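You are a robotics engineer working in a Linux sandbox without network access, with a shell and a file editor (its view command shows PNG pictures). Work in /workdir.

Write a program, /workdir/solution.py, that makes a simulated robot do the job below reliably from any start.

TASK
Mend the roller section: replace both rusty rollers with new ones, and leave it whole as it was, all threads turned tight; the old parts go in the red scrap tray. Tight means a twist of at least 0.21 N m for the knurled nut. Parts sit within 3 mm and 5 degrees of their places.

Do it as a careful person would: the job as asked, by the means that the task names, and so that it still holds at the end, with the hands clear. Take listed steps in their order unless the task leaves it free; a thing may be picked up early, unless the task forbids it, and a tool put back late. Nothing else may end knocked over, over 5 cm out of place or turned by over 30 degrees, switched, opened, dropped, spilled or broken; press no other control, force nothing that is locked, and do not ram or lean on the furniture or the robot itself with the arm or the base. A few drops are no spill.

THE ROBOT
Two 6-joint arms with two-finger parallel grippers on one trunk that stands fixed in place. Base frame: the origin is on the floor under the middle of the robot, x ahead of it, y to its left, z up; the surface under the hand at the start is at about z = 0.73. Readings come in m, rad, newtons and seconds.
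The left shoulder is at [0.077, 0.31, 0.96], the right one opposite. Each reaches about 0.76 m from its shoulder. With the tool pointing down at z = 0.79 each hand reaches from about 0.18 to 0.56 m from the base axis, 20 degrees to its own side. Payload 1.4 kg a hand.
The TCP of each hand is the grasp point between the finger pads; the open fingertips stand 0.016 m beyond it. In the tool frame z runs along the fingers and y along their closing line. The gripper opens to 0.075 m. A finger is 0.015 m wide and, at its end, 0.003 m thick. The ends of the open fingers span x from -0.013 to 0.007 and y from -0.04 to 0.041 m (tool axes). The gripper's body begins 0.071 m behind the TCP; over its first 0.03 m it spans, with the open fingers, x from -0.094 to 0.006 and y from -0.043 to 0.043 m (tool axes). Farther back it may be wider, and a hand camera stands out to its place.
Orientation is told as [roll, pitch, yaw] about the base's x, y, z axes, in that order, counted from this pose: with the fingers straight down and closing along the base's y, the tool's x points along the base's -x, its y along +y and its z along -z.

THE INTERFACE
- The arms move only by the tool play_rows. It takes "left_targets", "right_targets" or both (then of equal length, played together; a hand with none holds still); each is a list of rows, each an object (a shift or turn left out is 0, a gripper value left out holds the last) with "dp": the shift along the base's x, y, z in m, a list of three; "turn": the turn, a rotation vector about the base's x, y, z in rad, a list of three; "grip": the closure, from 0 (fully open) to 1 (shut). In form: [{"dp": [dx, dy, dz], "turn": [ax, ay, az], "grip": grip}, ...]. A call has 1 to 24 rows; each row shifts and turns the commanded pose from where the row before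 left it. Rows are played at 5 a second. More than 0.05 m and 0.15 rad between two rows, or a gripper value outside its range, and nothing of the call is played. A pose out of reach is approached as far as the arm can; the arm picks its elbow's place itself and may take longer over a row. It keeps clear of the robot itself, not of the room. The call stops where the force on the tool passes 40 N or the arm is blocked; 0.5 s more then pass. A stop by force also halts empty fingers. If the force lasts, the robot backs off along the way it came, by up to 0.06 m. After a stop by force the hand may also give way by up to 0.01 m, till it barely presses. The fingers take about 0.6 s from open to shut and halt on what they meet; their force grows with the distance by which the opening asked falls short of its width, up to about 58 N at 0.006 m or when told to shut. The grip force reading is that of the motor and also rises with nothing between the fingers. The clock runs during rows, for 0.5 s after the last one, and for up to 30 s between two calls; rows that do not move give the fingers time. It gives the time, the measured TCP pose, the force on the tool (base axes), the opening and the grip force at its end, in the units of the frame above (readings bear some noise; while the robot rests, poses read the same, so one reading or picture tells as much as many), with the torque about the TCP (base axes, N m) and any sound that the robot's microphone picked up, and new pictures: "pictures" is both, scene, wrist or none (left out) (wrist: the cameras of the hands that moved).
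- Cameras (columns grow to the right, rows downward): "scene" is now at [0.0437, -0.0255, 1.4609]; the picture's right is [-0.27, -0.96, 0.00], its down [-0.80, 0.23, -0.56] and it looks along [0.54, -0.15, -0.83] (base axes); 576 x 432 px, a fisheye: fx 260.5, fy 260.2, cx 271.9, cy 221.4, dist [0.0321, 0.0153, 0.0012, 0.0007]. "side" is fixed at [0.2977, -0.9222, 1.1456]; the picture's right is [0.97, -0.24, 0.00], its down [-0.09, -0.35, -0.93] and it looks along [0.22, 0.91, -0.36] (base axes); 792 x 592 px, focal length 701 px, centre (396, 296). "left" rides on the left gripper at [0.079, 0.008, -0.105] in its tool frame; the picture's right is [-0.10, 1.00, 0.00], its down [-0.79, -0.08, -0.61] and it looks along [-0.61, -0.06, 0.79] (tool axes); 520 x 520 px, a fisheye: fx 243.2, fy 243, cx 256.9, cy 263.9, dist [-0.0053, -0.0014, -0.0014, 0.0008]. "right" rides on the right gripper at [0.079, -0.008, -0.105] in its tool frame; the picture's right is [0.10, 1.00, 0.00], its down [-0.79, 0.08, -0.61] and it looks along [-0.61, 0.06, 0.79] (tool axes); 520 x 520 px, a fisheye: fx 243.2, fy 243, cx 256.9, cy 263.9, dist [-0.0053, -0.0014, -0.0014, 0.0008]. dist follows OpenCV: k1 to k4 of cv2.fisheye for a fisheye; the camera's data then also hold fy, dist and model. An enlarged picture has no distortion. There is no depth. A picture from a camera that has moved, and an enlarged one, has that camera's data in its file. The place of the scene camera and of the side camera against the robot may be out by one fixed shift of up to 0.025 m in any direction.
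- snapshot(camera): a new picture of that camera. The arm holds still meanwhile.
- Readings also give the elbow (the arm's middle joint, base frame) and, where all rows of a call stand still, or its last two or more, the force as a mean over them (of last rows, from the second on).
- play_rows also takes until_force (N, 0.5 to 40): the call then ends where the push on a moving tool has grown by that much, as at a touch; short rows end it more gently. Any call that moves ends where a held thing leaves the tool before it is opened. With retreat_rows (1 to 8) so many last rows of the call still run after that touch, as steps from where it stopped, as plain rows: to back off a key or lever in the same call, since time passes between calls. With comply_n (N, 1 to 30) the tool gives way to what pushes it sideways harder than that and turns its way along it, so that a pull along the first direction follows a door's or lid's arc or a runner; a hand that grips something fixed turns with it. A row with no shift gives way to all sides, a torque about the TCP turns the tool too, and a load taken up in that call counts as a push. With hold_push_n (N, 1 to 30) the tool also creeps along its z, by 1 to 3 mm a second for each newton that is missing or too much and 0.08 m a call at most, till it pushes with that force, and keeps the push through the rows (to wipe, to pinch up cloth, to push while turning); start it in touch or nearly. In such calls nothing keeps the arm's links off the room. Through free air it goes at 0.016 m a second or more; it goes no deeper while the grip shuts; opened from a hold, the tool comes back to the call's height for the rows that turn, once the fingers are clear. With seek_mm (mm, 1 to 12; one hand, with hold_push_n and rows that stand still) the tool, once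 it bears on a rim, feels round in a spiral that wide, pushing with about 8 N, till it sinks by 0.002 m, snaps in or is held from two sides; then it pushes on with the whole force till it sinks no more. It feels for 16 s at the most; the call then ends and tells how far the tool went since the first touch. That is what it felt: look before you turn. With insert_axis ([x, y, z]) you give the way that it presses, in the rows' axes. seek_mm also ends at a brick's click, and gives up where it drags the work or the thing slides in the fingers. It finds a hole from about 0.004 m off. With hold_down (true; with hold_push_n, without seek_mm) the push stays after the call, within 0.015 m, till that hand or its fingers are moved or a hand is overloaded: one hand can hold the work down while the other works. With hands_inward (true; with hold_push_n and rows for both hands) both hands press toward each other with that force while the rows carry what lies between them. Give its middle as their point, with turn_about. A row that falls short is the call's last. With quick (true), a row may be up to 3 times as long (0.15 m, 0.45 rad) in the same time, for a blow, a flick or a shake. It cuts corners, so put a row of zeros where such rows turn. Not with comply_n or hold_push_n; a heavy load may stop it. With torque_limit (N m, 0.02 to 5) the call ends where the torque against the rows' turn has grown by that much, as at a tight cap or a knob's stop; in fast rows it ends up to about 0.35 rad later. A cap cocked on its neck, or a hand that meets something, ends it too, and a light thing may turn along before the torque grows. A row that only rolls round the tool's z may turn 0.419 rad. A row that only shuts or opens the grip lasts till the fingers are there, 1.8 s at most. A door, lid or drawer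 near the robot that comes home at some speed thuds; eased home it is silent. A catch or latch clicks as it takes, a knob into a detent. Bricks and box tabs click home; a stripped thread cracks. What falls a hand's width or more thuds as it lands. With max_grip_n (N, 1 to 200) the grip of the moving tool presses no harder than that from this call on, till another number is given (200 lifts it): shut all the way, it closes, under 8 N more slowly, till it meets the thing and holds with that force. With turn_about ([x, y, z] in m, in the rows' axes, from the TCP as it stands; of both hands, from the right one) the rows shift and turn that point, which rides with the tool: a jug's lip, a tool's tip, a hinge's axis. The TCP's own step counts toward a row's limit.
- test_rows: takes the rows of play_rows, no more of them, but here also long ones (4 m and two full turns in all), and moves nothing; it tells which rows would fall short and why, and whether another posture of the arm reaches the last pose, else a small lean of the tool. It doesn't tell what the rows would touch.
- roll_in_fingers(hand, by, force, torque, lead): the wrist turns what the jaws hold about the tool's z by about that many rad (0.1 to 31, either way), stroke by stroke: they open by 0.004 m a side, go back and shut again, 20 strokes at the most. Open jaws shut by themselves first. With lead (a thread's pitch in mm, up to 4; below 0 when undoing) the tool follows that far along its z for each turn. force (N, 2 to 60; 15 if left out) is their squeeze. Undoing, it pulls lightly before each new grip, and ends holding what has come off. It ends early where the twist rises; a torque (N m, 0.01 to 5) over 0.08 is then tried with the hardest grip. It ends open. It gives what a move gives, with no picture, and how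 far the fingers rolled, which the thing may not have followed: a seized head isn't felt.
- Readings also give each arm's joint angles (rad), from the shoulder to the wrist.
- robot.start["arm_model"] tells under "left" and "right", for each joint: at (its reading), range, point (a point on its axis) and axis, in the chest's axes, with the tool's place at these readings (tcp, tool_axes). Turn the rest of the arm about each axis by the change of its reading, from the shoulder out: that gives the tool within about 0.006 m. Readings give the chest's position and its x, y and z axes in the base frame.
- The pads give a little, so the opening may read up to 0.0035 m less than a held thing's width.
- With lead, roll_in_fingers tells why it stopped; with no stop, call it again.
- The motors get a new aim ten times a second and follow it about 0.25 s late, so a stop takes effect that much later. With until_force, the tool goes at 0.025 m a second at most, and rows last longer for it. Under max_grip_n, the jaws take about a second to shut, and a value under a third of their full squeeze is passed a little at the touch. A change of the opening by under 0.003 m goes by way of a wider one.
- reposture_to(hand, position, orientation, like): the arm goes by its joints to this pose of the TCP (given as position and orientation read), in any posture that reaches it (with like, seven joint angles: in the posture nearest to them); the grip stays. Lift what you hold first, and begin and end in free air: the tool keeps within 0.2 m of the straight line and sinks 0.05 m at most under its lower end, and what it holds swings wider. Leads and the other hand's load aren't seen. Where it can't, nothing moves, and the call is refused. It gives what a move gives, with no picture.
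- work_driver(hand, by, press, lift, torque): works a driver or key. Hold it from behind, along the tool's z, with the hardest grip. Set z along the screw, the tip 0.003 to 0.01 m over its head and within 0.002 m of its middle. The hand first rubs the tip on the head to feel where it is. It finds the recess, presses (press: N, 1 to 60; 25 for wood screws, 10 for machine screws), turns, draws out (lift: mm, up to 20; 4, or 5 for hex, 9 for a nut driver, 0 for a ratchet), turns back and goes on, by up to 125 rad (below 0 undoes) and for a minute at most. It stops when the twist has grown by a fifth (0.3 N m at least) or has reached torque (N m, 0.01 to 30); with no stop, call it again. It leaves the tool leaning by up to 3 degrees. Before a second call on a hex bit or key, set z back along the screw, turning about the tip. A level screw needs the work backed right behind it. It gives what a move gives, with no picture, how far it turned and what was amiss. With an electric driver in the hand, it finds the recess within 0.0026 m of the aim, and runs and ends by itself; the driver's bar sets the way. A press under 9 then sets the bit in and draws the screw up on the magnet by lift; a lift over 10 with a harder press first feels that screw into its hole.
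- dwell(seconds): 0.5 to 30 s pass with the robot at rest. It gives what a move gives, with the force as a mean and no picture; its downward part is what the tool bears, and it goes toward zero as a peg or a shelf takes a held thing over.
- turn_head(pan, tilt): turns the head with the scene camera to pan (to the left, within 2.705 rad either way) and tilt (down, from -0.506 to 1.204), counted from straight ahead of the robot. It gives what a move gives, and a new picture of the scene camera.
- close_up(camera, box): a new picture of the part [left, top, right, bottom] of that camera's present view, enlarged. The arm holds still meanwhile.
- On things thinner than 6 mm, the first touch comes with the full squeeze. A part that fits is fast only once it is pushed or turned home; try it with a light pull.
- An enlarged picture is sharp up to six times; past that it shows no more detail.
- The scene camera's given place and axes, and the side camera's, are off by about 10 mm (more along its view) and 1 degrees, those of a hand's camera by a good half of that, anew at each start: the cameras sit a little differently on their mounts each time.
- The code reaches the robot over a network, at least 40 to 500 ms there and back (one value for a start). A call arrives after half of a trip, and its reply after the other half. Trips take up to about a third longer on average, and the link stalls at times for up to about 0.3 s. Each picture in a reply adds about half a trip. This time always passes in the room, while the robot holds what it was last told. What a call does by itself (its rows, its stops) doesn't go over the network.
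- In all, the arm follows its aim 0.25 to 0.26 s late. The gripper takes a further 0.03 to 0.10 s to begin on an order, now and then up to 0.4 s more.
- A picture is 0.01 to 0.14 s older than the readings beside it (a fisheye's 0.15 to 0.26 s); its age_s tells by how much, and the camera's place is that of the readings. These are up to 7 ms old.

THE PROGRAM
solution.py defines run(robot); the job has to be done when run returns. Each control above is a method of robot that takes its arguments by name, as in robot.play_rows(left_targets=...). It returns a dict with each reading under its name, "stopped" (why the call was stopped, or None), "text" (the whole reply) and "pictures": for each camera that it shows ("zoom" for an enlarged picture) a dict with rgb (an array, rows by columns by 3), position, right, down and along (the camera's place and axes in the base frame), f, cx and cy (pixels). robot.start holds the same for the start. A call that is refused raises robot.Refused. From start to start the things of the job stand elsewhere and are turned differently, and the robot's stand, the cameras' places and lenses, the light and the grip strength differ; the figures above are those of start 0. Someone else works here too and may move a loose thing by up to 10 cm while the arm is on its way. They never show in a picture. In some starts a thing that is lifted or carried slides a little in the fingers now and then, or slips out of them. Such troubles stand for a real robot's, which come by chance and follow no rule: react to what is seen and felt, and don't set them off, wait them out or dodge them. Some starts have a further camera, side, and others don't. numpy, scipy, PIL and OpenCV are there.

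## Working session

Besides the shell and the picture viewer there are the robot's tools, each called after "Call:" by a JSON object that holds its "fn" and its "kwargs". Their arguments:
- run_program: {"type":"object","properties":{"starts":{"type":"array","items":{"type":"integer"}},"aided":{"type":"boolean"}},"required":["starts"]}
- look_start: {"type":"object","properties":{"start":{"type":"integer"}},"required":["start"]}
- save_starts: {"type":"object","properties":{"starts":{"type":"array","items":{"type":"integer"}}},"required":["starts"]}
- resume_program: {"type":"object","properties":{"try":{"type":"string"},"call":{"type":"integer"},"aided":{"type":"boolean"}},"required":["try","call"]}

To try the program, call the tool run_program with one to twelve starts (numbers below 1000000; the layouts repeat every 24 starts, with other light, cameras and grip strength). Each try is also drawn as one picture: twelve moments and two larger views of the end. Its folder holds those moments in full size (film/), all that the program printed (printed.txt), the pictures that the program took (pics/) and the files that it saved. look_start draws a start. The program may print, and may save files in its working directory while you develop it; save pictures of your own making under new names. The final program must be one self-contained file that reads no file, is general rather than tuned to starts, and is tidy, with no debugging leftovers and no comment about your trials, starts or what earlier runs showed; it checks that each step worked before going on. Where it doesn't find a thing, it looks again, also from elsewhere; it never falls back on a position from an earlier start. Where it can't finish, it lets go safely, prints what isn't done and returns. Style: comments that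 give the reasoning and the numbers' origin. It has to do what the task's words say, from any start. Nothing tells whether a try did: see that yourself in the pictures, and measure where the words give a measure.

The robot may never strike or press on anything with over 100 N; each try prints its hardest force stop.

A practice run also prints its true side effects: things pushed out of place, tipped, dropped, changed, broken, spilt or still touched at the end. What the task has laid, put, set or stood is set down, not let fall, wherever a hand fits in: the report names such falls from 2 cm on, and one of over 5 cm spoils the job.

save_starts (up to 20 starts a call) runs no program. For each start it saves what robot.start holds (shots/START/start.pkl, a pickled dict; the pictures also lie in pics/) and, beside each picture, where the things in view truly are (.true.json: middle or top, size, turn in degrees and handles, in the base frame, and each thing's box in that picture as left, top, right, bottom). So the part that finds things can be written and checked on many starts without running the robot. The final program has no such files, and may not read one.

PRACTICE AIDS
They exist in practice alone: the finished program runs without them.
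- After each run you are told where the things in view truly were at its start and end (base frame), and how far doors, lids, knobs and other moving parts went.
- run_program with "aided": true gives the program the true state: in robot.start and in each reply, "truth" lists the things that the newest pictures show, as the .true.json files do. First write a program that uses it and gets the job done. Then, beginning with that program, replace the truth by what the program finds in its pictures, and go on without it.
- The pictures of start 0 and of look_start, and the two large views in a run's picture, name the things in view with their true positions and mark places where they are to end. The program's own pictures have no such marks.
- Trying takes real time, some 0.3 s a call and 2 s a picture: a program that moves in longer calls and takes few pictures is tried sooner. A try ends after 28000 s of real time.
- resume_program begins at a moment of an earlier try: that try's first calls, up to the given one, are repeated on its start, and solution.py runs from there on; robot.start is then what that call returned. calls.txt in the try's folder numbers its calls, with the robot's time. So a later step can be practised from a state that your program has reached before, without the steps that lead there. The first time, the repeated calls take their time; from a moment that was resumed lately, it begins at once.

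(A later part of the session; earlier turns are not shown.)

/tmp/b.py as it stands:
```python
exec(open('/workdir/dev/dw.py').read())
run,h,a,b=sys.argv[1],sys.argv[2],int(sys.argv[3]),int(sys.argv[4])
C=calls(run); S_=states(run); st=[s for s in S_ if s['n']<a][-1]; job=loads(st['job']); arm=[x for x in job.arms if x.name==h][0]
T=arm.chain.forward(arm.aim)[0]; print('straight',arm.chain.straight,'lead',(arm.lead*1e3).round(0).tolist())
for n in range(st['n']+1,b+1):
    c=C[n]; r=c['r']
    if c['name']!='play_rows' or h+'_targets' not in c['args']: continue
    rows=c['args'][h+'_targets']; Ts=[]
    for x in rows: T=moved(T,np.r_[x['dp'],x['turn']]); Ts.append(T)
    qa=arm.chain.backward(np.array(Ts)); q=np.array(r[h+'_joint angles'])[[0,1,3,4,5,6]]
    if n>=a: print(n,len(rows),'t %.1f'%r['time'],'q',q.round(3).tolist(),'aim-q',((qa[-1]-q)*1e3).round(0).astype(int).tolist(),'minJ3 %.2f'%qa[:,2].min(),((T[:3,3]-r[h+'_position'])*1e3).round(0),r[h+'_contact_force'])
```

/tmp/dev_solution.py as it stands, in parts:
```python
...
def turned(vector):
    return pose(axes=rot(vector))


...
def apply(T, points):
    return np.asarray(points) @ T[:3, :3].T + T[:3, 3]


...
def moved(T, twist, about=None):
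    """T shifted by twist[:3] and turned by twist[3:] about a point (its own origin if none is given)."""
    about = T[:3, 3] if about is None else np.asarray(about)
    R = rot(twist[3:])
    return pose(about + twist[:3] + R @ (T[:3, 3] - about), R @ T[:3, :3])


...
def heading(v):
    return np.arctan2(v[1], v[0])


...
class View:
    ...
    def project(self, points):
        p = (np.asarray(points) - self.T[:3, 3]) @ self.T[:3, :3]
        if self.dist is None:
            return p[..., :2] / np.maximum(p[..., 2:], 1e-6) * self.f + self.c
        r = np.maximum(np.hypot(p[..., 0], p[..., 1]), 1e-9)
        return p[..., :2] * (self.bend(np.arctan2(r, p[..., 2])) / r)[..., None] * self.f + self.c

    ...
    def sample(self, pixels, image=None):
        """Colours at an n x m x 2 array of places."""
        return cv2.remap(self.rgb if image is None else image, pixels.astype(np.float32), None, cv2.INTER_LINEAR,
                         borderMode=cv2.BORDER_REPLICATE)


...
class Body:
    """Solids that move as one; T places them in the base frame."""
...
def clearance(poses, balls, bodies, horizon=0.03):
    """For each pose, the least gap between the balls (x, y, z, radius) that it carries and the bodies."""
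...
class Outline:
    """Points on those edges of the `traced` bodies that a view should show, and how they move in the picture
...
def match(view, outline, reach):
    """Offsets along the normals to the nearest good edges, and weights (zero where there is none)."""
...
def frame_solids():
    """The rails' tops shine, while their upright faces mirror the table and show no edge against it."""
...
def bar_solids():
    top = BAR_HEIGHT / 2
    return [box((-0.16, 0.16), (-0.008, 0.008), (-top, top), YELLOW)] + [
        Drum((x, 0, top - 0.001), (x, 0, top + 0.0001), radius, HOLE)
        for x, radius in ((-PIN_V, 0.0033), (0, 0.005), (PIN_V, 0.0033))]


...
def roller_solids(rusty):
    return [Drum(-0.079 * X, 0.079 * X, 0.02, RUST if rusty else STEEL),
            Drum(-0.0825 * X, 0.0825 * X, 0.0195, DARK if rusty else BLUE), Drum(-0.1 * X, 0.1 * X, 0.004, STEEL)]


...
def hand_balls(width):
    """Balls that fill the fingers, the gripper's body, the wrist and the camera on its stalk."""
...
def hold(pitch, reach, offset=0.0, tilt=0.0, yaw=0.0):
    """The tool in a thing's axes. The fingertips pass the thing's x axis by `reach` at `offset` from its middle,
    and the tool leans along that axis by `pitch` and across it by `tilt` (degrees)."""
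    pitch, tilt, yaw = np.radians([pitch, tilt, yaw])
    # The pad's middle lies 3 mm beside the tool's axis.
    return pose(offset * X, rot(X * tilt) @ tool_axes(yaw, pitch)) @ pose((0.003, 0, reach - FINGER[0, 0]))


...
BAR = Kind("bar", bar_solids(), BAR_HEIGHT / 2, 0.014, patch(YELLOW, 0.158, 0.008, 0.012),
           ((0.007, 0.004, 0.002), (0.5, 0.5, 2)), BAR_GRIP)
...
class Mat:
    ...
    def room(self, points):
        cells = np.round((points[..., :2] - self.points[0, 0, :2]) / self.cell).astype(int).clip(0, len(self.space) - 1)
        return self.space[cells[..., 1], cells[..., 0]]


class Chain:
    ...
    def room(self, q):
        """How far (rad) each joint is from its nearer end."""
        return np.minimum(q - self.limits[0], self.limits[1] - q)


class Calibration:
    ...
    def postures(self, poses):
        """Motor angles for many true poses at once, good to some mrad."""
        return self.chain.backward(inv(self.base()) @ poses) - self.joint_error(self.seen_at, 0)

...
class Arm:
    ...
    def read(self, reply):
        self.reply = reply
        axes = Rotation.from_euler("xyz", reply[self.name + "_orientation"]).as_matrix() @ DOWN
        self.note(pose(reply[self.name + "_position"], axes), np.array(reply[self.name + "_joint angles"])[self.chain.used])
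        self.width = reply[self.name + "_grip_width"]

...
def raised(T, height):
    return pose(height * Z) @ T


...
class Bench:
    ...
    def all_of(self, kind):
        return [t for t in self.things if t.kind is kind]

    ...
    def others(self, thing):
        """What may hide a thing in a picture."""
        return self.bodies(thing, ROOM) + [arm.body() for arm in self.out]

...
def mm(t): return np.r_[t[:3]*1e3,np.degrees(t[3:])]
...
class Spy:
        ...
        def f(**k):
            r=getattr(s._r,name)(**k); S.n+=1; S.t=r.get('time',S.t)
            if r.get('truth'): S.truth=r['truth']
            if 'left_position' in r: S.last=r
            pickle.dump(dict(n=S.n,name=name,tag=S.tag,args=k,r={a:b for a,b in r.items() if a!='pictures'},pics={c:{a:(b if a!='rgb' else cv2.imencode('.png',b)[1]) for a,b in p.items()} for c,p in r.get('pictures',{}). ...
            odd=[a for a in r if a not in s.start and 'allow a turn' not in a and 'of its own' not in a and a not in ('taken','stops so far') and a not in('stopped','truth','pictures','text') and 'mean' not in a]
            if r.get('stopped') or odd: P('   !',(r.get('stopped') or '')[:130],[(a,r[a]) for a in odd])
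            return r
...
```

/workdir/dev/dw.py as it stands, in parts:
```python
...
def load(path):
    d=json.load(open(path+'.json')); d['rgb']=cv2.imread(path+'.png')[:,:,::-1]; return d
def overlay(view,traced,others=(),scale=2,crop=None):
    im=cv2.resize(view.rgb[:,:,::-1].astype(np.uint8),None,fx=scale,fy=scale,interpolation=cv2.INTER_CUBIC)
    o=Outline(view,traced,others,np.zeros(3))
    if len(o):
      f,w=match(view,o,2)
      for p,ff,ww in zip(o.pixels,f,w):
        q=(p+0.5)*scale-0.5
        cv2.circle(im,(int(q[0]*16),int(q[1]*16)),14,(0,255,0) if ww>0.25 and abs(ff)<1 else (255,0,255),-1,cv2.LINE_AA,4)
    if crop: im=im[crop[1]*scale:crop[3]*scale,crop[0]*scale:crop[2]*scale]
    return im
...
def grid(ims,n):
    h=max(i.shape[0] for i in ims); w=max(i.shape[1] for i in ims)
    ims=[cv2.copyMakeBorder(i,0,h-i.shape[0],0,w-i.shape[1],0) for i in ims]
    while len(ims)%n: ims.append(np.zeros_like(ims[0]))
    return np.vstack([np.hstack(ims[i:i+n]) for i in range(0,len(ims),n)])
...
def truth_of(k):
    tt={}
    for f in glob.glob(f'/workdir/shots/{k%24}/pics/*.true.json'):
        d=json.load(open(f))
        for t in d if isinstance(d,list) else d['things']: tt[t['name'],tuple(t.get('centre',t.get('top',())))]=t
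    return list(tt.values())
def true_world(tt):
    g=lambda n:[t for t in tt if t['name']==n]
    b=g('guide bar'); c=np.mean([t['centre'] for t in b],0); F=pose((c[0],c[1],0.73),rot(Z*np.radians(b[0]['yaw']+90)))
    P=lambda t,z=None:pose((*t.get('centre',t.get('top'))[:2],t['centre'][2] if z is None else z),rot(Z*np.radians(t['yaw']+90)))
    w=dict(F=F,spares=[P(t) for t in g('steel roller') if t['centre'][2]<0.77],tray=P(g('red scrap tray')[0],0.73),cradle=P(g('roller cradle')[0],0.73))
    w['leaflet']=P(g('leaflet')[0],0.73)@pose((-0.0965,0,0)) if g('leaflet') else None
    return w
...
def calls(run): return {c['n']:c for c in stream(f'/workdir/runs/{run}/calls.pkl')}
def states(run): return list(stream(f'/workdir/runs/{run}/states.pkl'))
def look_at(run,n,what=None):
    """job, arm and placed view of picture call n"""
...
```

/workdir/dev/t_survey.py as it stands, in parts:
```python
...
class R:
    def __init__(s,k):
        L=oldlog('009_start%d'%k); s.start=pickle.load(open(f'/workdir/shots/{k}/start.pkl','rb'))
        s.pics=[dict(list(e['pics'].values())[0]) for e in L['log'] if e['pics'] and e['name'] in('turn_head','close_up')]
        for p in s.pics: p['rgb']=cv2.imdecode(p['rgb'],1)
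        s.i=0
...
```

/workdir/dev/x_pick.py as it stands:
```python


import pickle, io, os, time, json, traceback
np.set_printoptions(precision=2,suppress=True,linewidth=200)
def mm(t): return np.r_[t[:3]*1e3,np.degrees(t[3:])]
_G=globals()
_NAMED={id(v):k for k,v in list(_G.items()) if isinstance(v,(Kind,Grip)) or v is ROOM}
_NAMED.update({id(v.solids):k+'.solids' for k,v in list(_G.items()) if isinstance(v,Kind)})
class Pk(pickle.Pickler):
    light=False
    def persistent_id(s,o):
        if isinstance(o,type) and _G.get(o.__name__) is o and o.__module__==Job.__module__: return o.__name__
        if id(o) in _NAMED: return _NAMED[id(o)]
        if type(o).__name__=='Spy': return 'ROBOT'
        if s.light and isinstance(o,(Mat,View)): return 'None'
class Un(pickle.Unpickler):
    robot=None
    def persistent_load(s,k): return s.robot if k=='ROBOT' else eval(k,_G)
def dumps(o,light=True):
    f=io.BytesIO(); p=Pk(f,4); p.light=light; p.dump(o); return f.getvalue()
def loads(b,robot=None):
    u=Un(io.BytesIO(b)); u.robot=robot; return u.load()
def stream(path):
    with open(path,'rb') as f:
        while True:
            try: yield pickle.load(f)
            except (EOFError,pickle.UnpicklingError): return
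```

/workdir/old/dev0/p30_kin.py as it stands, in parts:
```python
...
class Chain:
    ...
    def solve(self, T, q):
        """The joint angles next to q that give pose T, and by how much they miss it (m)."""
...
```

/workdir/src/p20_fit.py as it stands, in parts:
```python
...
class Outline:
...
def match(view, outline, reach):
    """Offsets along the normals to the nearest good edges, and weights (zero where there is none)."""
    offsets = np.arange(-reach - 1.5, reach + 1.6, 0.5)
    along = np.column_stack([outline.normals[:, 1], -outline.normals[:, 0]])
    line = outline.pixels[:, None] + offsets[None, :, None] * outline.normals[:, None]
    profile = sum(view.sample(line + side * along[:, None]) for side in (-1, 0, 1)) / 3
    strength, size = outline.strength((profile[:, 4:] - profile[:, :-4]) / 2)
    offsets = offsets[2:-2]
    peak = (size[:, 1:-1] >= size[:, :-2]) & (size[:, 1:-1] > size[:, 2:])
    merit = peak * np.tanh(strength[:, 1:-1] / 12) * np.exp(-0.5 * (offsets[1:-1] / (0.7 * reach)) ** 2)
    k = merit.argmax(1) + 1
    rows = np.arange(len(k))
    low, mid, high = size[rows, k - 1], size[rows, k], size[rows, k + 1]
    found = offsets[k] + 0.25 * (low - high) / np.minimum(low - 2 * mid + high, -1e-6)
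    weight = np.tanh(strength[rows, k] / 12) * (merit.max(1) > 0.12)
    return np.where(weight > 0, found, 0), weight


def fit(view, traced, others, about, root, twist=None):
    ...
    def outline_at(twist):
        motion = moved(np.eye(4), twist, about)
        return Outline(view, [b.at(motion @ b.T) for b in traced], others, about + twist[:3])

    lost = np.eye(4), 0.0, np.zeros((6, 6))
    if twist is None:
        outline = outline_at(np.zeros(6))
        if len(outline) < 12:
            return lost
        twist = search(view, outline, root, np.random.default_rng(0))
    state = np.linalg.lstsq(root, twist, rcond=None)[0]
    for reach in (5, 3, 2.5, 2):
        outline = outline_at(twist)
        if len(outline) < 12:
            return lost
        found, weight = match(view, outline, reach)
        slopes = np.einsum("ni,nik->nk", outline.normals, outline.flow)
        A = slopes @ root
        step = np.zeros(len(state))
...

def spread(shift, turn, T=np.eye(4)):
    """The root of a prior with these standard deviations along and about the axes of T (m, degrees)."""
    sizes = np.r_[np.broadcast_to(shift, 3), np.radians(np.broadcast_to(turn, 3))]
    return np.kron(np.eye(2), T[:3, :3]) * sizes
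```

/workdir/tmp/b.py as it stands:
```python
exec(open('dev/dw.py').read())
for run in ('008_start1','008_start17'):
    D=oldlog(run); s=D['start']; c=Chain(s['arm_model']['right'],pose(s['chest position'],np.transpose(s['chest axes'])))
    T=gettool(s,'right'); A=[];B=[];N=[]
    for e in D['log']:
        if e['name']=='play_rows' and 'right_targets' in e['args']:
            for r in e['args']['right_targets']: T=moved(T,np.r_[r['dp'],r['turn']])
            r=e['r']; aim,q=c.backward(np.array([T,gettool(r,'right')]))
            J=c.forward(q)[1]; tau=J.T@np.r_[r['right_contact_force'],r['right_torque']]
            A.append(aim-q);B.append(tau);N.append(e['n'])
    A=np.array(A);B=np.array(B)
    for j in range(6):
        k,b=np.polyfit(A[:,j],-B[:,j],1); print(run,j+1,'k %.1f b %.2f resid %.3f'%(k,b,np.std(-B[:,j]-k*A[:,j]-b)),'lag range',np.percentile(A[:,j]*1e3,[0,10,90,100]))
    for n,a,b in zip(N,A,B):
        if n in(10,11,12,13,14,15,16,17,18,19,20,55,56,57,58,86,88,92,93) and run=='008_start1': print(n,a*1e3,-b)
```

View /tmp/o.png

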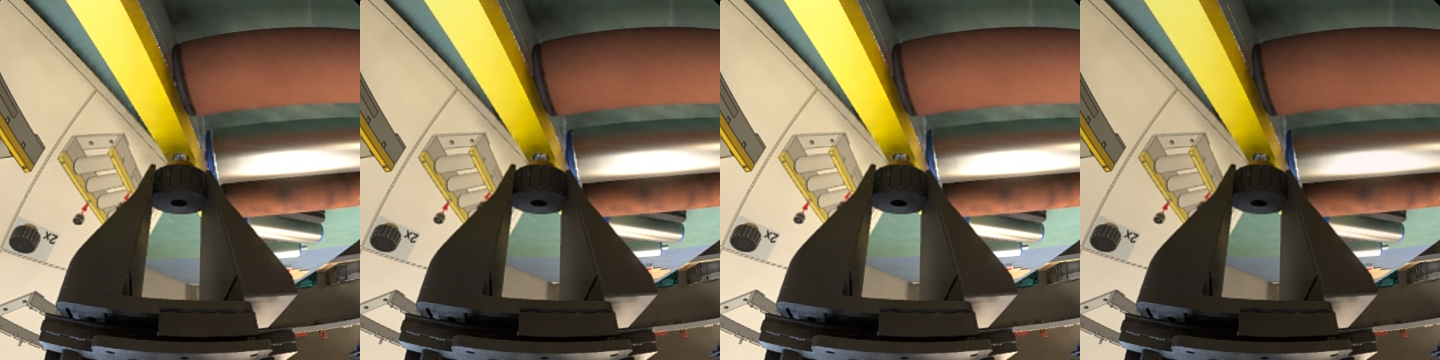

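```bash
cd /workdir; for i in 147 149 151 153; do python3 -c "
import json; d=json.load(open('runs/013_start0/pics/${i}_right.json')); print(d['position'],d['along'],d.get('age_s'))"; done; tail -8 runs/013_start0/calls.txt;  python3 /tmp/b.py 012_start0 right 66 80; python3 /tmp/b.py 012_start1 right 40 48
```

```text
[0.548, -0.2138, 0.8689] [0.2693, 0.8641, -0.4251] 0.197
[0.5535, -0.2121, 0.875] [0.2882, 0.8687, -0.4029] 0.183
[0.5535, -0.2121, 0.8749] [0.2883, 0.8689, -0.4025] 0.196
[0.5536, -0.2121, 0.8749] [0.2883, 0.8689, -0.4024] 0.195
112 343.9 s play_rows
113 344.0 s snapshot
114 345.6 s dwell
115 345.7 s snapshot
116 349.4 s dwell
117 349.5 s snapshot
118 351.1 s play_rows
119 351.2 s snapshot
straight 0.24048975250871157 lead [[-3.0, -25.0, -18.0, -12.0, -12.0, -5.0], [7.0, 22.0, 10.0, 3.0, 15.0, -3.0]]
66 9 t 191.2 q [0.361, 0.876, 1.063, 0.749, 1.543, 0.009] aim-q [-6, 23, 20, -18, -14, -7] minJ3 1.02 [ -3.  -2. -17.] [-2.0, -0.3, 0.6]
67 10 t 193.8 q [0.36, 0.874, 1.07, 0.745, 1.543, 0.007] aim-q [-6, 26, 16, -15, -15, -5] minJ3 1.02 [ -3.  -2. -17.] [-2.4, -0.7, 0.3]
68 10 t 196.5 q [0.367, 1.037, 0.932, 0.712, 1.545, 0.009] aim-q [3, 26, -12, -19, -1, -2] minJ3 0.92 [ 3.  4. -9.] [-6.5, -2.1, -0.4]
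69 9 t 199.0 q [0.422, 1.215, 0.555, 1.061, 1.909, 0.789] aim-q [8, 31, -2, -6, 11, 3] minJ3 0.55 [ -4.   2. -16.] [-3.7, -1.6, 0.7]
70 14 t 202.4 q [0.298, 1.248, 0.499, 1.094, 1.168, -0.778] aim-q [-4, 4, 42, -30, 2, -2] minJ3 0.54 [ -1.  -4. -13.] [2.1, 1.9, 1.5]
71 13 t 205.7 q [0.422, 1.227, 0.524, 1.072, 1.909, 0.791] aim-q [8, 19, 28, -15, 11, 1] minJ3 0.55 [ -6.  -0. -17.] [0.2, 0.3, 0.8]
72 14 t 209.2 q [0.298, 1.248, 0.499, 1.094, 1.162, -0.775] aim-q [-4, 4, 40, -28, 8, -5] minJ3 0.54 [ -1.  -5. -13.] [-0.5, 1.0, 1.8]
73 13 t 212.4 q [0.422, 1.23, 0.511, 1.084, 1.913, 0.791] aim-q [8, 16, 39, -26, 7, 1] minJ3 0.55 [ -6.   0. -19.] [-1.9, -1.7, 0.8]
74 14 t 215.8 q [0.298, 1.264, 0.487, 1.117, 1.159, -0.775] aim-q [-4, -12, 51, -50, 11, -5] minJ3 0.54 [ 4. -4. -7.] [-5.3, -0.7, -0.1]
75 13 t 219.2 q [0.422, 1.237, 0.515, 1.084, 1.911, 0.791] aim-q [8, 9, 34, -25, 9, 1] minJ3 0.55 [ -4.   1. -13.] [2.1, 0.0, 1.5]
76 14 t 222.7 q [0.3, 1.274, 0.466, 1.124, 1.169, -0.784] aim-q [-6, -22, 70, -56, 1, 4] minJ3 0.54 [ 2. -3. -6.] [1.7, 1.4, 4.8]
77 13 t 226.0 q [0.421, 1.243, 0.48, 1.091, 1.909, 0.787] aim-q [9, 3, 67, -30, 11, 5] minJ3 0.55 [ -9.   0. -20.] [-0.8, -0.2, 1.3]
78 14 t 229.4 q [0.3, 1.286, 0.475, 1.136, 1.166, -0.782] aim-q [-6, -34, 60, -66, 4, 2] minJ3 0.53 [ 8. -2.  3.] [-3.5, -0.8, 0.1]
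79 13 t 232.6 q [0.422, 1.25, 0.499, 1.107, 1.911, 0.789] aim-q [8, -4, 47, -45, 9, 3] minJ3 0.55 [ -1.   3. -10.] [-6.1, -3.9, 0.5]
80 14 t 236.0 q [0.3, 1.26, 0.466, 1.122, 1.159, -0.78] aim-q [-6, -8, 67, -51, 11, 0] minJ3 0.53 [ -0.  -6. -14.] [5.4, 1.4, 6.6]
straight 0.24006654253013543 lead [[-6.0, -24.0, -18.0, -14.0, -14.0, -2.0], [6.0, 20.0, 15.0, 14.0, 14.0, 5.0]]
40 17 t 129.9 q [0.274, 0.12, 2.358, 0.677, 1.545, 1.977] aim-q [-2, -15, 3, -6, -11, 9] minJ3 2.08 [2. 2. 4.] [3.2, 0.0, -1.1]
41 18 t 134.2 q [0.546, 0.124, 2.349, 0.686, 1.559, -1.923] aim-q [-7, -22, 10, -12, -10, -14] minJ3 2.08 [2. 1. 3.] [3.8, 2.2, -1.4]
42 17 t 138.3 q [0.272, 0.115, 2.358, 0.682, 1.545, 1.972] aim-q [0, -12, 1, -8, -11, 14] minJ3 2.08 [3. 3. 3.] [2.6, 0.1, -0.3]
43 18 t 142.6 q [0.546, 0.12, 2.347, 0.693, 1.557, -1.918] aim-q [-7, -20, 11, -15, -8, -19] minJ3 2.08 [2. 1. 3.] [4.1, 1.5, -1.0]
44 17 t 146.6 q [0.271, 0.115, 2.356, 0.684, 1.545, 1.976] aim-q [1, -15, 1, -6, -11, 10] minJ3 2.08 [2. 3. 4.] [3.0, 0.1, -0.4]
45 18 t 150.9 q [0.546, 0.117, 2.349, 0.691, 1.557, -1.918] aim-q [-7, -19, 7, -9, -8, -19] minJ3 2.08 [3. 1. 3.] [3.2, 1.9, -0.6]
46 17 t 154.9 q [0.271, 0.113, 2.353, 0.691, 1.545, 1.976] aim-q [1, -15, 3, -9, -11, 10] minJ3 2.08 [2. 3. 4.] [3.1, 0.0, 0.3]
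47 18 t 159.2 q [0.546, 0.113, 2.349, 0.695, 1.555, -1.923] aim-q [-7, -17, 6, -9, -6, -14] minJ3 2.08 [3. 1. 3.] [4.3, 2.0, -0.4]
48 6 t 161.1 q [0.546, 0.11, 2.349, 0.705, 1.552, -1.927] aim-q [-4, -71, -59, 95, 1, 0] minJ3 2.29 [ 7.  3. 29.] [5.8, 0.8, -22.1]
```

```bash
cd /workdir; cat > solution.py <<'E'
import numpy as np
def run(robot):
    def show(t,r): print(t,r['time'],r['right_position'],r['right_joint angles'],r['right_contact_force'],r['right_grip_width'])
    def shot():
        r=robot.snapshot(camera='right'); print('   cam',r['pictures']['right']['position'],[t['centre'] for t in r.get('truth',[]) if 'nut' in t['name']])
    show('start',robot.start)
    for i in range(4): shot()
    for i in range(3):
        show('dwell',robot.dwell(seconds=0.5)); shot()
    show('dwell',robot.dwell(seconds=3.0)); shot()
E
```

```text
(no output)
```

Call:
{"fn": "resume_program", "kwargs": {"try": "012_start4", "call": 149, "aided": true}}

```text
start 4: the program ran to its end; ended at 457 s after 12 calls; force stops 0; side effects: rr knob1 is still touched; picture: runs/014_start4/film.png
truly, at the start (base frame, m): steel roller middle [0.436, 0.271, 0.75], turned -73.0 degrees; steel roller middle [0.545, -0.105, 0.774], turned -90.0 degrees; steel roller middle [0.417, 0.061, 0.75], turned 93.0 degrees; steel roller middle [0.545, -0.245, 0.774], turned -90.0 degrees; guide bar middle [0.452, -0.14, 0.789], turned -90.0 degrees; guide bar middle [0.638, -0.14, 0.789], turned -90.0 degrees; knurled nut middle [0.452, -0.14, 0.808], turned -90.0 degrees; knurled nut middle [0.638, -0.14, 0.808], turned -90.0 degrees; rusty roller middle [0.545, -0.035, 0.774], turned -90.0 degrees; rusty roller middle [0.545, -0.175, 0.774], turned -90.0 degrees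; red scrap tray top [0.515, -0.475, 0.733], turned -90.0 degrees; roller cradle middle [0.515, 0.18, 0.74], turned -90.0 degrees; scrap tray middle [0.515, -0.475, 0.752], turned -90.0 degrees
truly, at the end (base frame, m): steel roller middle [0.436, 0.271, 0.75], turned -73.0 degrees; steel roller middle [0.545, -0.105, 0.774], turned -90.0 degrees; steel roller middle [0.417, 0.061, 0.75], turned 93.0 degrees; steel roller middle [0.545, -0.245, 0.774], turned -90.0 degrees; guide bar middle [0.452, -0.14, 0.789], turned -90.0 degrees; guide bar middle [0.637, -0.14, 0.789], turned -90.0 degrees; knurled nut middle [0.451, -0.353, 0.74], turned -149.0 degrees; knurled nut middle [0.638, -0.14, 0.816], turned -156.0 degrees; rusty roller middle [0.545, -0.035, 0.774], turned -90.0 degrees; rusty roller middle [0.545, -0.175, 0.774], turned -90.0 degrees; red scrap tray top [0.515, -0.475, 0.733], turned -90.0 degrees; leaflet middle [0.82, -0.116, 0.863], turned -80.0 degrees; roller cradle middle [0.515, 0.18, 0.74], turned -90.0 degrees; scrap tray middle [0.515, -0.475, 0.752], turned -90.0 degrees
truly, parts that move: brown mailer right inner wall turns from 90 (shut) to 0 (open) degrees: 0 at the start, 0 to 0 on the way, 0 at the end; brown mailer right wall top turns from 90 (shut) to 0 (open) degrees: 0 at the start, 0 to 0 on the way, 0 at the end; brown mailer right front ear turns from 90 (shut) to 0 (open) degrees: -0 at the start, -0 to -0 on the way, -0 at the end; brown mailer right outer wall turns from 90 (shut) to 0 (open) degrees: 0 at the start, 0 to 0 on the way, 0 at the end
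start 446.9 [0.6473, -0.1432, 0.8469] [0.197, 1.164, 0.0, 0.632, 0.789, 1.225, -0.452] [7.5, 1.6, 1.3] 0.0267
   cam [ 0.5577 -0.2368  0.8761] [[0.451, -0.353, 0.74], [0.638, -0.14, 0.816]]
   cam [ 0.5521 -0.2382  0.8693] [[0.451, -0.353, 0.74], [0.638, -0.14, 0.816]]
   cam [ 0.5521 -0.2382  0.8694] [[0.451, -0.353, 0.74], [0.638, -0.14, 0.816]]
   cam [ 0.5521 -0.2382  0.8694] [[0.451, -0.353, 0.74], [0.638, -0.14, 0.816]]
dwell 449.5 [0.6348, -0.1455, 0.8283] [0.199, 1.164, 0.0, 0.686, 0.789, 1.225, -0.452] [-3.5, -0.4, -5.4] 0.0267
   cam [ 0.552  -0.2382  0.8695] [[0.451, -0.353, 0.74], [0.638, -0.14, 0.816]]
dwell 451.1 [0.6348, -0.1455, 0.8283] [0.199, 1.164, 0.0, 0.684, 0.791, 1.225, -0.452] [-2.8, -0.3, -5.6] 0.0267
   cam [ 0.552  -0.2382  0.8695] [[0.451, -0.353, 0.74], [0.638, -0.14, 0.816]]
dwell 452.7 [0.6348, -0.1455, 0.8284] [0.199, 1.164, 0.0, 0.684, 0.791, 1.225, -0.452] [-3.1, -0.3, -6.2] 0.0267
   cam [ 0.552  -0.2382  0.8695] [[0.451, -0.353, 0.74], [0.638, -0.14, 0.816]]
dwell 456.7 [0.6348, -0.1455, 0.8284] [0.199, 1.164, 0.0, 0.682, 0.792, 1.225, -0.452] [-2.7, -0.1, -5.1] 0.0267
   cam [ 0.552  -0.2382  0.8696] [[0.451, -0.353, 0.74], [0.638, -0.14, 0.816]]
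```

```bash
cd /workdir; python3 /tmp/b.py 012_start4 right 189 197; python3 - <<'E'
exec(open('/workdir/dev/dw.py').read())
C=calls('012_start4')
print([(n,C[n]['r'].get('right_grip_width')) for n in range(192,198)])
print([(n,C[n]['r'].get('right_grip_width')) for n in range(204,210)])
ims=[]
for n in (188,199):
  try:
    job,arm,v=look_at('012_start4',n)
    b=job.all_of(BAR)[1]; b.T=b.home
    ims.append(overlay(v,[b],job.others(b),2,(60,0,460,400)))
  except Exception as e: print(n,e,[ (k,C[k]['name']) for k in range(n-2,n+3)])
cv2.imwrite('/tmp/o.png',grid(ims,2))
E
```

```text
straight 0.24025481392600856 lead [[-7.0, -16.0, -12.0, -23.0, -17.0, -10.0], [6.0, 27.0, 8.0, -3.0, 13.0, 12.0]]
190 9 t 553.6 q [0.133, 1.018, 0.937, 0.855, 1.403, 1.749] aim-q [-2, 23, 16, -22, -9, -5] minJ3 0.93 [ -3.  -0. -16.] [1.5, 0.2, 1.0]
191 9 t 556.1 q [0.134, 1.018, 0.941, 0.857, 1.407, 1.749] aim-q [0, 21, 17, -21, -8, -2] minJ3 0.91 [ -3.   0. -16.] [1.5, 0.7, 2.0]
192 10 t 558.9 q [0.148, 1.157, 0.845, 0.81, 1.412, 1.758] aim-q [13, 39, -36, -13, 17, 23] minJ3 0.81 [  5.   5. -11.] [-7.2, -0.7, 0.9]
193 3 t 560.2 q [0.145, 1.154, 0.85, 0.799, 1.412, 1.772] aim-q [4, 10, -7, 2, 1, -6] minJ3 0.84 [-1.  2. -4.] [2.1, 0.7, 0.4]
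194 11 t 563.1 q [0.147, 1.161, 0.782, 0.878, 1.424, 1.806] aim-q [0, -80, -57, 28, -25, -22] minJ3 0.72 [14.  6. 65.] [3.6, 3.1, -13.9]
195 6 t 565.1 q [0.147, 1.138, 0.841, 0.829, 1.415, 1.805] aim-q [2, -17, 10, -57, -30, -46] minJ3 0.81 [ 8.  8. 13.] [8.0, 1.3, 1.6]
196 3 t 566.4 q [0.147, 1.14, 0.84, 0.813, 1.407, 1.798] aim-q [2, 7, -3, 9, 11, 15] minJ3 0.84 [-1. -1. -5.] [2.5, 0.0, 0.1]
197 8 t 568.9 q [0.127, 1.0, 0.956, 0.857, 1.398, 1.784] aim-q [0, -31, 17, -5, -7, -5] minJ3 0.89 [-0.  0. 13.] [6.7, 1.7, 0.0]
[(192, 0.036), (193, 0.0172), (194, 0.0128), (195, 0.013), (196, 0.0361), (197, 0.0361)]
[(204, 0.0361), (205, 0.0145), (206, 0.0133), (207, 0.0135), (208, 0.0363), (209, 0.0363)]
188 list index out of range [(186, 'snapshot'), (187, 'play_rows'), (188, 'play_rows'), (189, 'snapshot'), (190, 'play_rows')]
```

View /tmp/o.png

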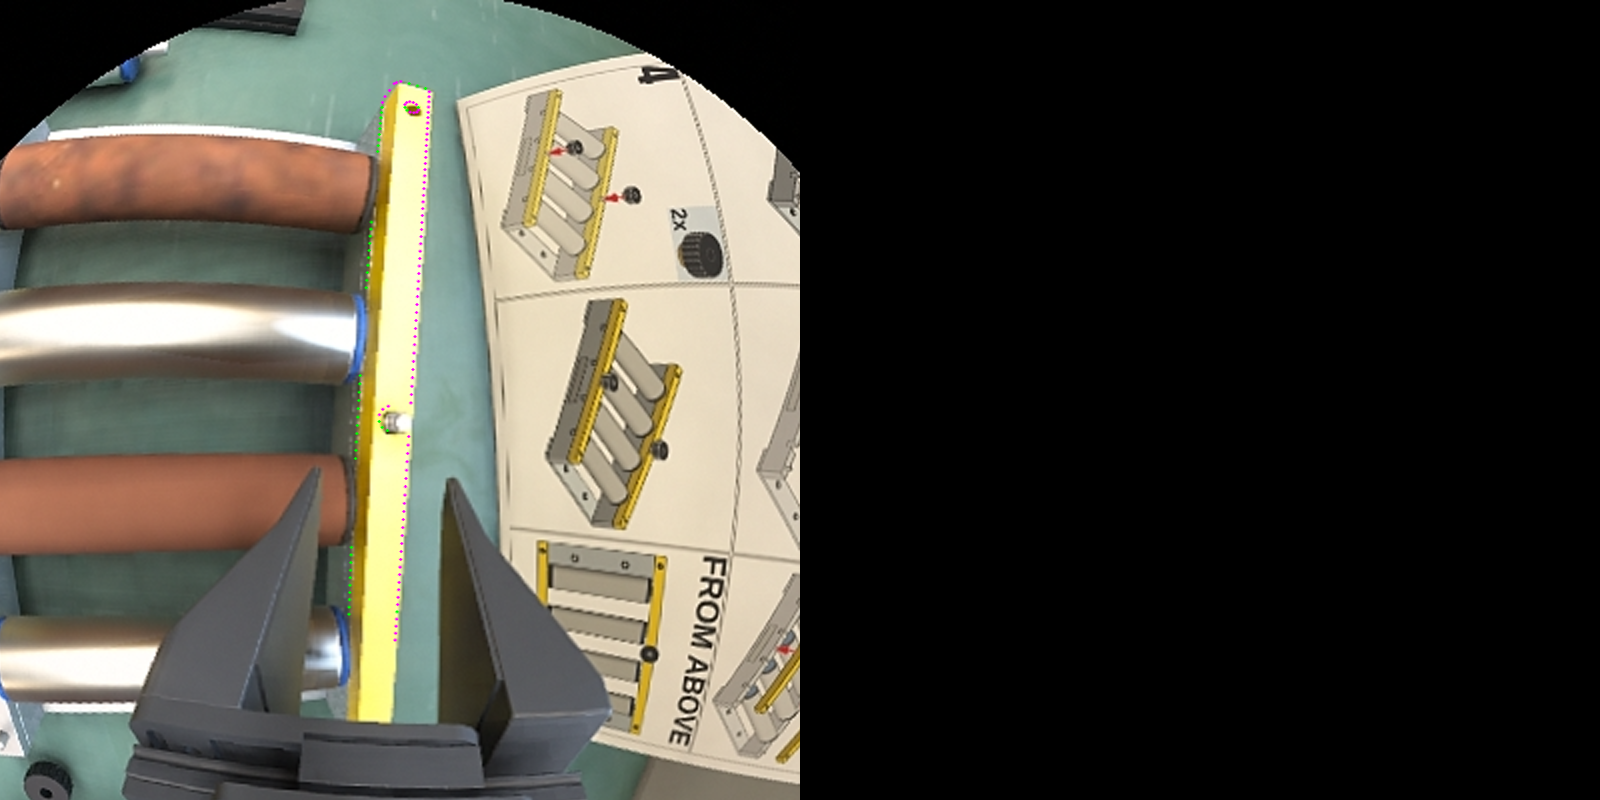

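```bash
cd /workdir; cat > /tmp/a.py <<'E'
exec(open('/workdir/dev/dw.py').read())
class R: pass
seen=set()
for k in range(24):
    r=R(); r.start=pickle.load(open(f'/workdir/shots/{k}/start.pkl','rb')); arms=[Arm(r,n) for n in ('right','left')]
    w=true_world(truth_of(k)); F=w['F']
    if F[:2,0]@F[:2,3]<0: F=F@turned(Z*np.pi)
    key=tuple(np.r_[F[:2,3],heading(F[:3,0])].round(3)); out=''
    if key in seen: print(k,'same',key); continue
    seen.add(key)
    obs=[ROOM,Body(frame_solids(),F)]+[Body(roller_solids(0),F@s) for s in ROLLER_SEATS]
    for seat in BAR_SEATS:
      B=F@seat
      for offs in ((0,),(-.04,0,.04),(-.07,-.04,0,.04,.07)):
        best=None
        for tilt in sorted(range(-24,25,2),key=abs):
            H=[(p,o,y) for p in (-30,-25,-12,0,12,25,30) for o in offs for y in (0,180)]
            P=np.array([B@hold(p,0.006-abs(p)/8000-abs(tilt)/4000,o,tilt,y) for p,o,y in H])
            ok=clearance(P,hand_balls(.036),obs+[Body(bar_solids(),B)])>0.002
            for a in arms:
                q=np.array([a.cal.postures(P),a.cal.postures(raised(P,.04))]); room=a.chain.room(q).min(0)
                good=ok&(room.min(1)>0.05)&(q[...,2].min(0)>0.6)
                if good.any() and best is None: i=np.argmax(good*q[...,2].min(0)); best=(a.name[0],tilt,H[i],round(q[:,i,2].min(),2))
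            if best: break
        out+=' %s'%(best,)
      out+=' |'
    print(k,tuple(float(x) for x in key),out.replace('np.float64','').replace(', ',',').split('|')[1], 'near',out.replace('np.float64','').replace(', ',',').split(' ')[1])
E
python3 /tmp/a.py 2>&1 | sed 's/np.float64//g'
```

```text
0 (0.495, -0.09, 0.0)  ('r',-4,(-25,0,180),(0.69)) ('r',-4,(-25,0,180),(0.69)) ('r',-2,(-25,-0.07,180),(0.62))  near ('r',0,(-30,0,180),(1.99))
1 (0.395, -0.19, 0.0)  ('r',0,(-30,0,180),(1.5)) ('r',0,(-30,0,180),(1.5)) ('r',0,(-30,0.07,180),(1.52))  near ('r',0,(-30,0,180),(2.42))
2 (0.445, -0.04, 0.0)  ('r',0,(-30,0,180),(1.08)) ('r',0,(-30,0,180),(1.08)) ('r',0,(-30,-0.07,180),(1.15))  near ('r',0,(30,0,0),(1.97))
3 same ((0.495), (-0.09), (0.0))
4 (0.545, -0.14, 0.0)  ('r',-16,(30,0,0),(0.68)) ('r',-16,(30,0,0),(0.68)) ('r',-16,(30,-0.07,0),(0.75))  near ('r',0,(-30,0,180),(1.74))
5 (0.495, -0.19, 0.0)  ('r',-4,(-25,0,180),(0.73)) ('r',-4,(-25,0,180),(0.73)) ('r',-4,(-25,0.07,180),(0.74))  near ('r',0,(-30,0,180),(1.98))
6 (0.445, -0.09, 0.0)  ('r',0,(-30,0,180),(1.14)) ('r',0,(-30,0,180),(1.14)) ('r',0,(-30,-0.07,180),(1.15))  near ('r',0,(-30,0,180),(2.22))
7 (0.395, -0.04, 0.0)  ('r',0,(-30,0,180),(1.46)) ('r',0,(-30,0,180),(1.46)) ('r',0,(-30,-0.07,180),(1.52))  near ('r',0,(30,0,0),(2.17))
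8 (0.395, -0.14, 0.0)  ('r',0,(-30,0,180),(1.52)) ('r',0,(-30,0,180),(1.52)) ('r',0,(-30,0,180),(1.52))  near ('r',0,(-30,0,180),(2.45))
9 (0.445, 0.01, 0.0)  ('r',0,(-30,0,180),(0.96)) ('r',0,(-30,0,180),(0.96)) ('r',0,(-30,-0.07,180),(1.11))  near ('r',0,(30,0,0),(1.84))
10 (0.449, 0.392, 0.785)  ('l',0,(-30,0,0),(1.48)) ('l',0,(-30,0,0),(1.48)) ('l',0,(-30,0.07,0),(1.48))  near ('l',0,(-30,0,0),(2.41))
11 same ((0.445), (-0.09), (0.0))
12 same ((0.445), (0.01), (0.0))
13 same ((0.445), (-0.04), (0.0))
14 (0.395, -0.09, 0.0)  ('r',0,(-30,0,180),(1.51)) ('r',0,(-30,0,180),(1.51)) ('r',0,(-30,-0.07,180),(1.52))  near ('r',0,(-30,0,180),(2.44))
15 same ((0.445), (-0.04), (0.0))
16 (0.495, -0.04, 0.0)  ('r',-6,(-25,0,180),(0.68)) ('r',-6,(-25,0,180),(0.68)) ('r',-4,(-25,-0.07,180),(0.73))  near ('r',0,(-30,0,180),(1.94))
17 (0.445, -0.14, 0.0)  ('r',0,(-30,0,180),(1.16)) ('r',0,(-30,0,180),(1.16)) ('r',0,(-30,0,180),(1.16))  near ('r',0,(-30,0,180),(2.24))
18 same ((0.495), (-0.04), (0.0))
19 same ((0.395), (-0.14), (0.0))
20 same ((0.445), (-0.14), (0.0))
21 (0.52, 0.251, 0.785)  ('l',0,(30,0,180),(1.19)) ('l',0,(30,0,180),(1.19)) ('l',0,(30,0.07,180),(1.45))  near ('l',0,(30,0,180),(1.99))
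22 same ((0.495), (-0.04), (0.0))
23 same ((0.445), (-0.09), (0.0))
```

```bash
cd /workdir; cp /tmp/dev_solution.py solution.py; cat > /tmp/a.py <<'E'
exec(open('/workdir/dev/dw.py').read())
# joint regression of pose and edge-bias features on pictures of the whole section
def feats(view,o,f):
    p=o.pixels+f[:,None]*o.normals
    a,b=[view.sample((p+s*2.5*o.normals)[None])[0] for s in (-1,1)]
    la,lb=[np.log(c@(0.3,0.6,0.1)+10) for c in (a,b)]
    top=view.rgb.max()
    sa,sb=[np.clip((np.sort(c,1)[:,1]-215)/30,0,1) for c in (a,b)]
    return np.column_stack([la-lb,sa-sb]),a,b
for run in ('012_start0','012_start1','012_start4','012_start10','010_start1','010_start10'):
    C=calls(run); ns=[s['n']+1 for s in states(run) if s['what']=='look'][:9]
    for n in ns[1::2]:
        try: job,arm,v=look_at(run,n)
        except Exception as e: continue
        seated=[t for t in job.things if t.seated]; ex=[job.frame]+[t for t in seated if t.kind is BAR]
        oth=[b for b in job.others(job.frame) if b not in ex]
        o=Outline(v,ex,oth,v.T[:3,3]); f,w=match(v,o,3); ft,a,b=feats(v,o,f)
        A=np.hstack([np.einsum('ni,nik->nk',o.normals,o.flow),ft]); x=np.zeros(8)
        for sc in (1.5,1,.7,.5,.5):
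            ww=w/(1+((f-A@x)/sc)**2)**2; x=np.linalg.solve((A.T*ww)@A+np.diag([1,1,1,.1,.1,.1,1,1]),(A.T*ww)@f)
        r0=np.median(np.abs(f[w>.25])); r1=np.median(np.abs(f-A@x)[w>.25])
        print(run[4:],n,len(o),'bias',x[6:].round(2),'sat %.2f'%np.abs(ft[:,1]).mean(),'pose',mm(x[:6]).round(1),'med %.2f %.2f'%(r0,r1))
E
python3 /tmp/a.py
```

```text
start0 13 543 bias [0.12 0.22] sat 0.32 pose [ 0.2  2.3 -0.9 -0.4 -0.1 -0.3] med 0.22 0.13
start0 20 517 bias [0.28 0.17] sat 0.01 pose [-0.3 -0.2 -0.5  0.1 -0.2 -0. ] med 0.28 0.09
start0 24 517 bias [0.08 0.13] sat 0.36 pose [-0.3  0.5 -0.6 -0.1 -0.1  0. ] med 0.16 0.10
start0 53 332 bias [0.15 0.2 ] sat 0.35 pose [ 0.5 -0.7 -0.5  0.1  0.2 -0.1] med 0.14 0.12
start1 13 525 bias [ 0.41 -0.12] sat 0.34 pose [-0.3 -0.3 -0.3 -0.  -0.   0. ] med 0.34 0.12
start1 20 573 bias [-0.03  0.1 ] sat 0.54 pose [ 0.3  0.4  0.2 -0.2  0.1 -0. ] med 0.36 0.27
start1 24 626 bias [0.11 0.06] sat 0.77 pose [ 1.  -0.5  0.4  0.   0.3  0. ] med 0.20 0.23
start1 53 408 bias [0.36 0.09] sat 0.31 pose [-0.5 -1.3 -0.4  0.2 -0.1 -0.1] med 0.21 0.13
start4 14 469 bias [0.31 0.03] sat 0.30 pose [-0.5 -1.2  0.8  0.2  0.   0.1] med 0.27 0.18
start4 21 541 bias [0.13 0.1 ] sat 0.23 pose [ 0.3  0.3 -0.1 -0.  -0.  -0. ] med 0.32 0.08
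start4 25 532 bias [0.03 0.15] sat 0.38 pose [-0.1  0.2 -0.4 -0.1 -0.1  0. ] med 0.15 0.08
start4 54 379 bias [0.19 0.17] sat 0.39 pose [ 0.1 -0.9 -0.4  0.2  0.1 -0.1] med 0.16 0.11
start10 13 369 bias [0.32 0.1 ] sat 0.10 pose [ 0.4  0.7 -0.9  0.1 -0.2  0.1] med 0.50 0.22
start10 19 383 bias [0.37 0.09] sat 0.46 pose [ 0.7  0.2  0.3 -0.1  0.1  0. ] med 0.29 0.10
start10 23 347 bias [ 0.44 -0.19] sat 0.29 pose [-1.3 -2.2  0.4  0.5 -0.3 -0.1] med 0.27 0.15
start10 27 409 bias [0.45 0.  ] sat 0.22 pose [-0.1 -0.5 -1.   0.2 -0.1 -0. ] med 0.22 0.14
start1 13 524 bias [ 0.38 -0.07] sat 0.33 pose [-0.2 -0.4 -0.3 -0.  -0.   0. ] med 0.34 0.13
start1 20 581 bias [-0.05  0.09] sat 0.54 pose [ 0.4  0.6  0.2 -0.2  0.1  0. ] med 0.32 0.26
start1 24 631 bias [0.24 0.04] sat 0.79 pose [ 0.9 -0.5  0.5  0.   0.3  0. ] med 0.19 0.19
start1 50 395 bias [0.29 0.11] sat 0.45 pose [-0.5 -1.1 -0.5  0.2 -0.1 -0.1] med 0.21 0.13
start10 13 367 bias [0.33 0.1 ] sat 0.10 pose [ 0.7  1.1 -2.2  0.2 -0.3  0. ] med 0.56 0.19
start10 19 379 bias [0.36 0.1 ] sat 0.46 pose [ 0.6  0.2  0.2 -0.1  0.   0. ] med 0.26 0.09
start10 23 358 bias [ 0.44 -0.17] sat 0.23 pose [-2.  -2.6  0.3  0.6 -0.5 -0.1] med 0.27 0.13
start10 51 406 bias [ 0.49 -0.  ] sat 0.26 pose [-1.   0.5 -1.2 -0.  -0.3 -0. ] med 0.21 0.10
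```

```bash
cd /workdir; python3 - <<'E'
import re
p='src/p20_fit.py'; s=open(p).read()
s=s.replace('''    """Offsets along the normals to the nearest good edges, and weights (zero where there is none)."""''','''    """Offsets along the normals to the nearest good edges, their weights (zero where there is none), and how much
    brighter their near sides are than their far sides."""''')
s=s.replace('''    return np.where(weight > 0, found, 0), weight
''','''    sides = np.array([profile[rows, k + 2 + np.clip(side, -k - 2, len(offsets) + 1 - k)] for side in (-5, 5)])
    light = np.log(sides @ (0.3, 0.6, 0.1) + 10) + 0.5 * np.clip((np.median(sides, -1) - 215) / 30, 0, 1)
    return np.where(weight > 0, found, 0), weight, light[0] - light[1]
''')
old=s[s.index("    state = np.linalg.lstsq(root, twist, rcond=None)[0]"):s.index("def spread(")]
new='''    state = np.r_[np.linalg.lstsq(root, twist, rcond=None)[0], 0]
    for reach in (5, 3, 2.5, 2):
        outline = outline_at(twist)
        if len(outline) < 12:
            return lost
        found, weight, glare = match(view, outline, reach)
        # Bright areas bleed into dark ones, by 0.1 to 0.4 pixels for each unit of glare. Left out, that would make
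        # a bright thing seem nearer than it is, so it is fitted as well.
        found -= (0.25 + 0.15 * state[-1]) * glare
        slopes = np.column_stack([np.einsum("ni,nik->nk", outline.normals, outline.flow), 0.15 * glare])
        A = np.column_stack([slopes[:, :6] @ root, slopes[:, 6]])
        step = np.zeros(len(state))
        for scale in (reach / 2, reach / 3, reach / 4, reach / 5):
            # Neighbouring points err alike, so each counts as if it were good to 1.5 pixels only.
            w = weight / (1 + ((found - A @ step) / scale) ** 2) ** 2 / 1.5 ** 2
            step = np.linalg.solve((A.T * w) @ A + np.eye(len(state)), (A.T * w) @ found - state)
        state = state + step
        twist = root @ state[:-1]
    near = np.abs(found - A @ step) < 1.0
    share = ((weight > 0.25) & near).mean()
    both = (slopes.T * w) @ slopes
    return moved(np.eye(4), twist, about), share, both[:6, :6] - np.outer(both[6, :6], both[6, :6]) / (both[6, 6] + 1)


'''
s=s.replace(old,new); open(p,'w').write(s)
p='dev/dw.py'; s=open(p).read(); s=s.replace("f,w=match(view,o,2)","f,w,_=match(view,o,2)"); open(p,'w').write(s)
E
cat > /tmp/a.py <<'E'
exec(open('/workdir/dev/dw.py').read())
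ims=[]
for run,n,w in (('012_start10',346,'located'),('012_start10',361,'grasp'),('012_start1',53,None)):
    job,arm,v=look_at(run,n,w)
    im=cv2.resize(np.clip(v.rgb[:,:,::-1]*2,0,255).astype(np.uint8),None,fx=2,fy=2,interpolation=cv2.INTER_CUBIC)
    for z,c in ((-0.05,(0,0,255)),(-0.06,(0,255,0)),(-0.071,(255,0,0))):
        for y in np.arange(-0.05,0.051,0.005):
            q=(v.project(apply(arm.tool,(0.007,y,z)))+.5)*2; cv2.circle(im,tuple(q.astype(int)),2,c,-1)
    ims.append(im[400:860,200:820])
cv2.imwrite('/tmp/o.png',grid(ims,3))
E
python3 /tmp/a.py
```

```text
(no output)
```

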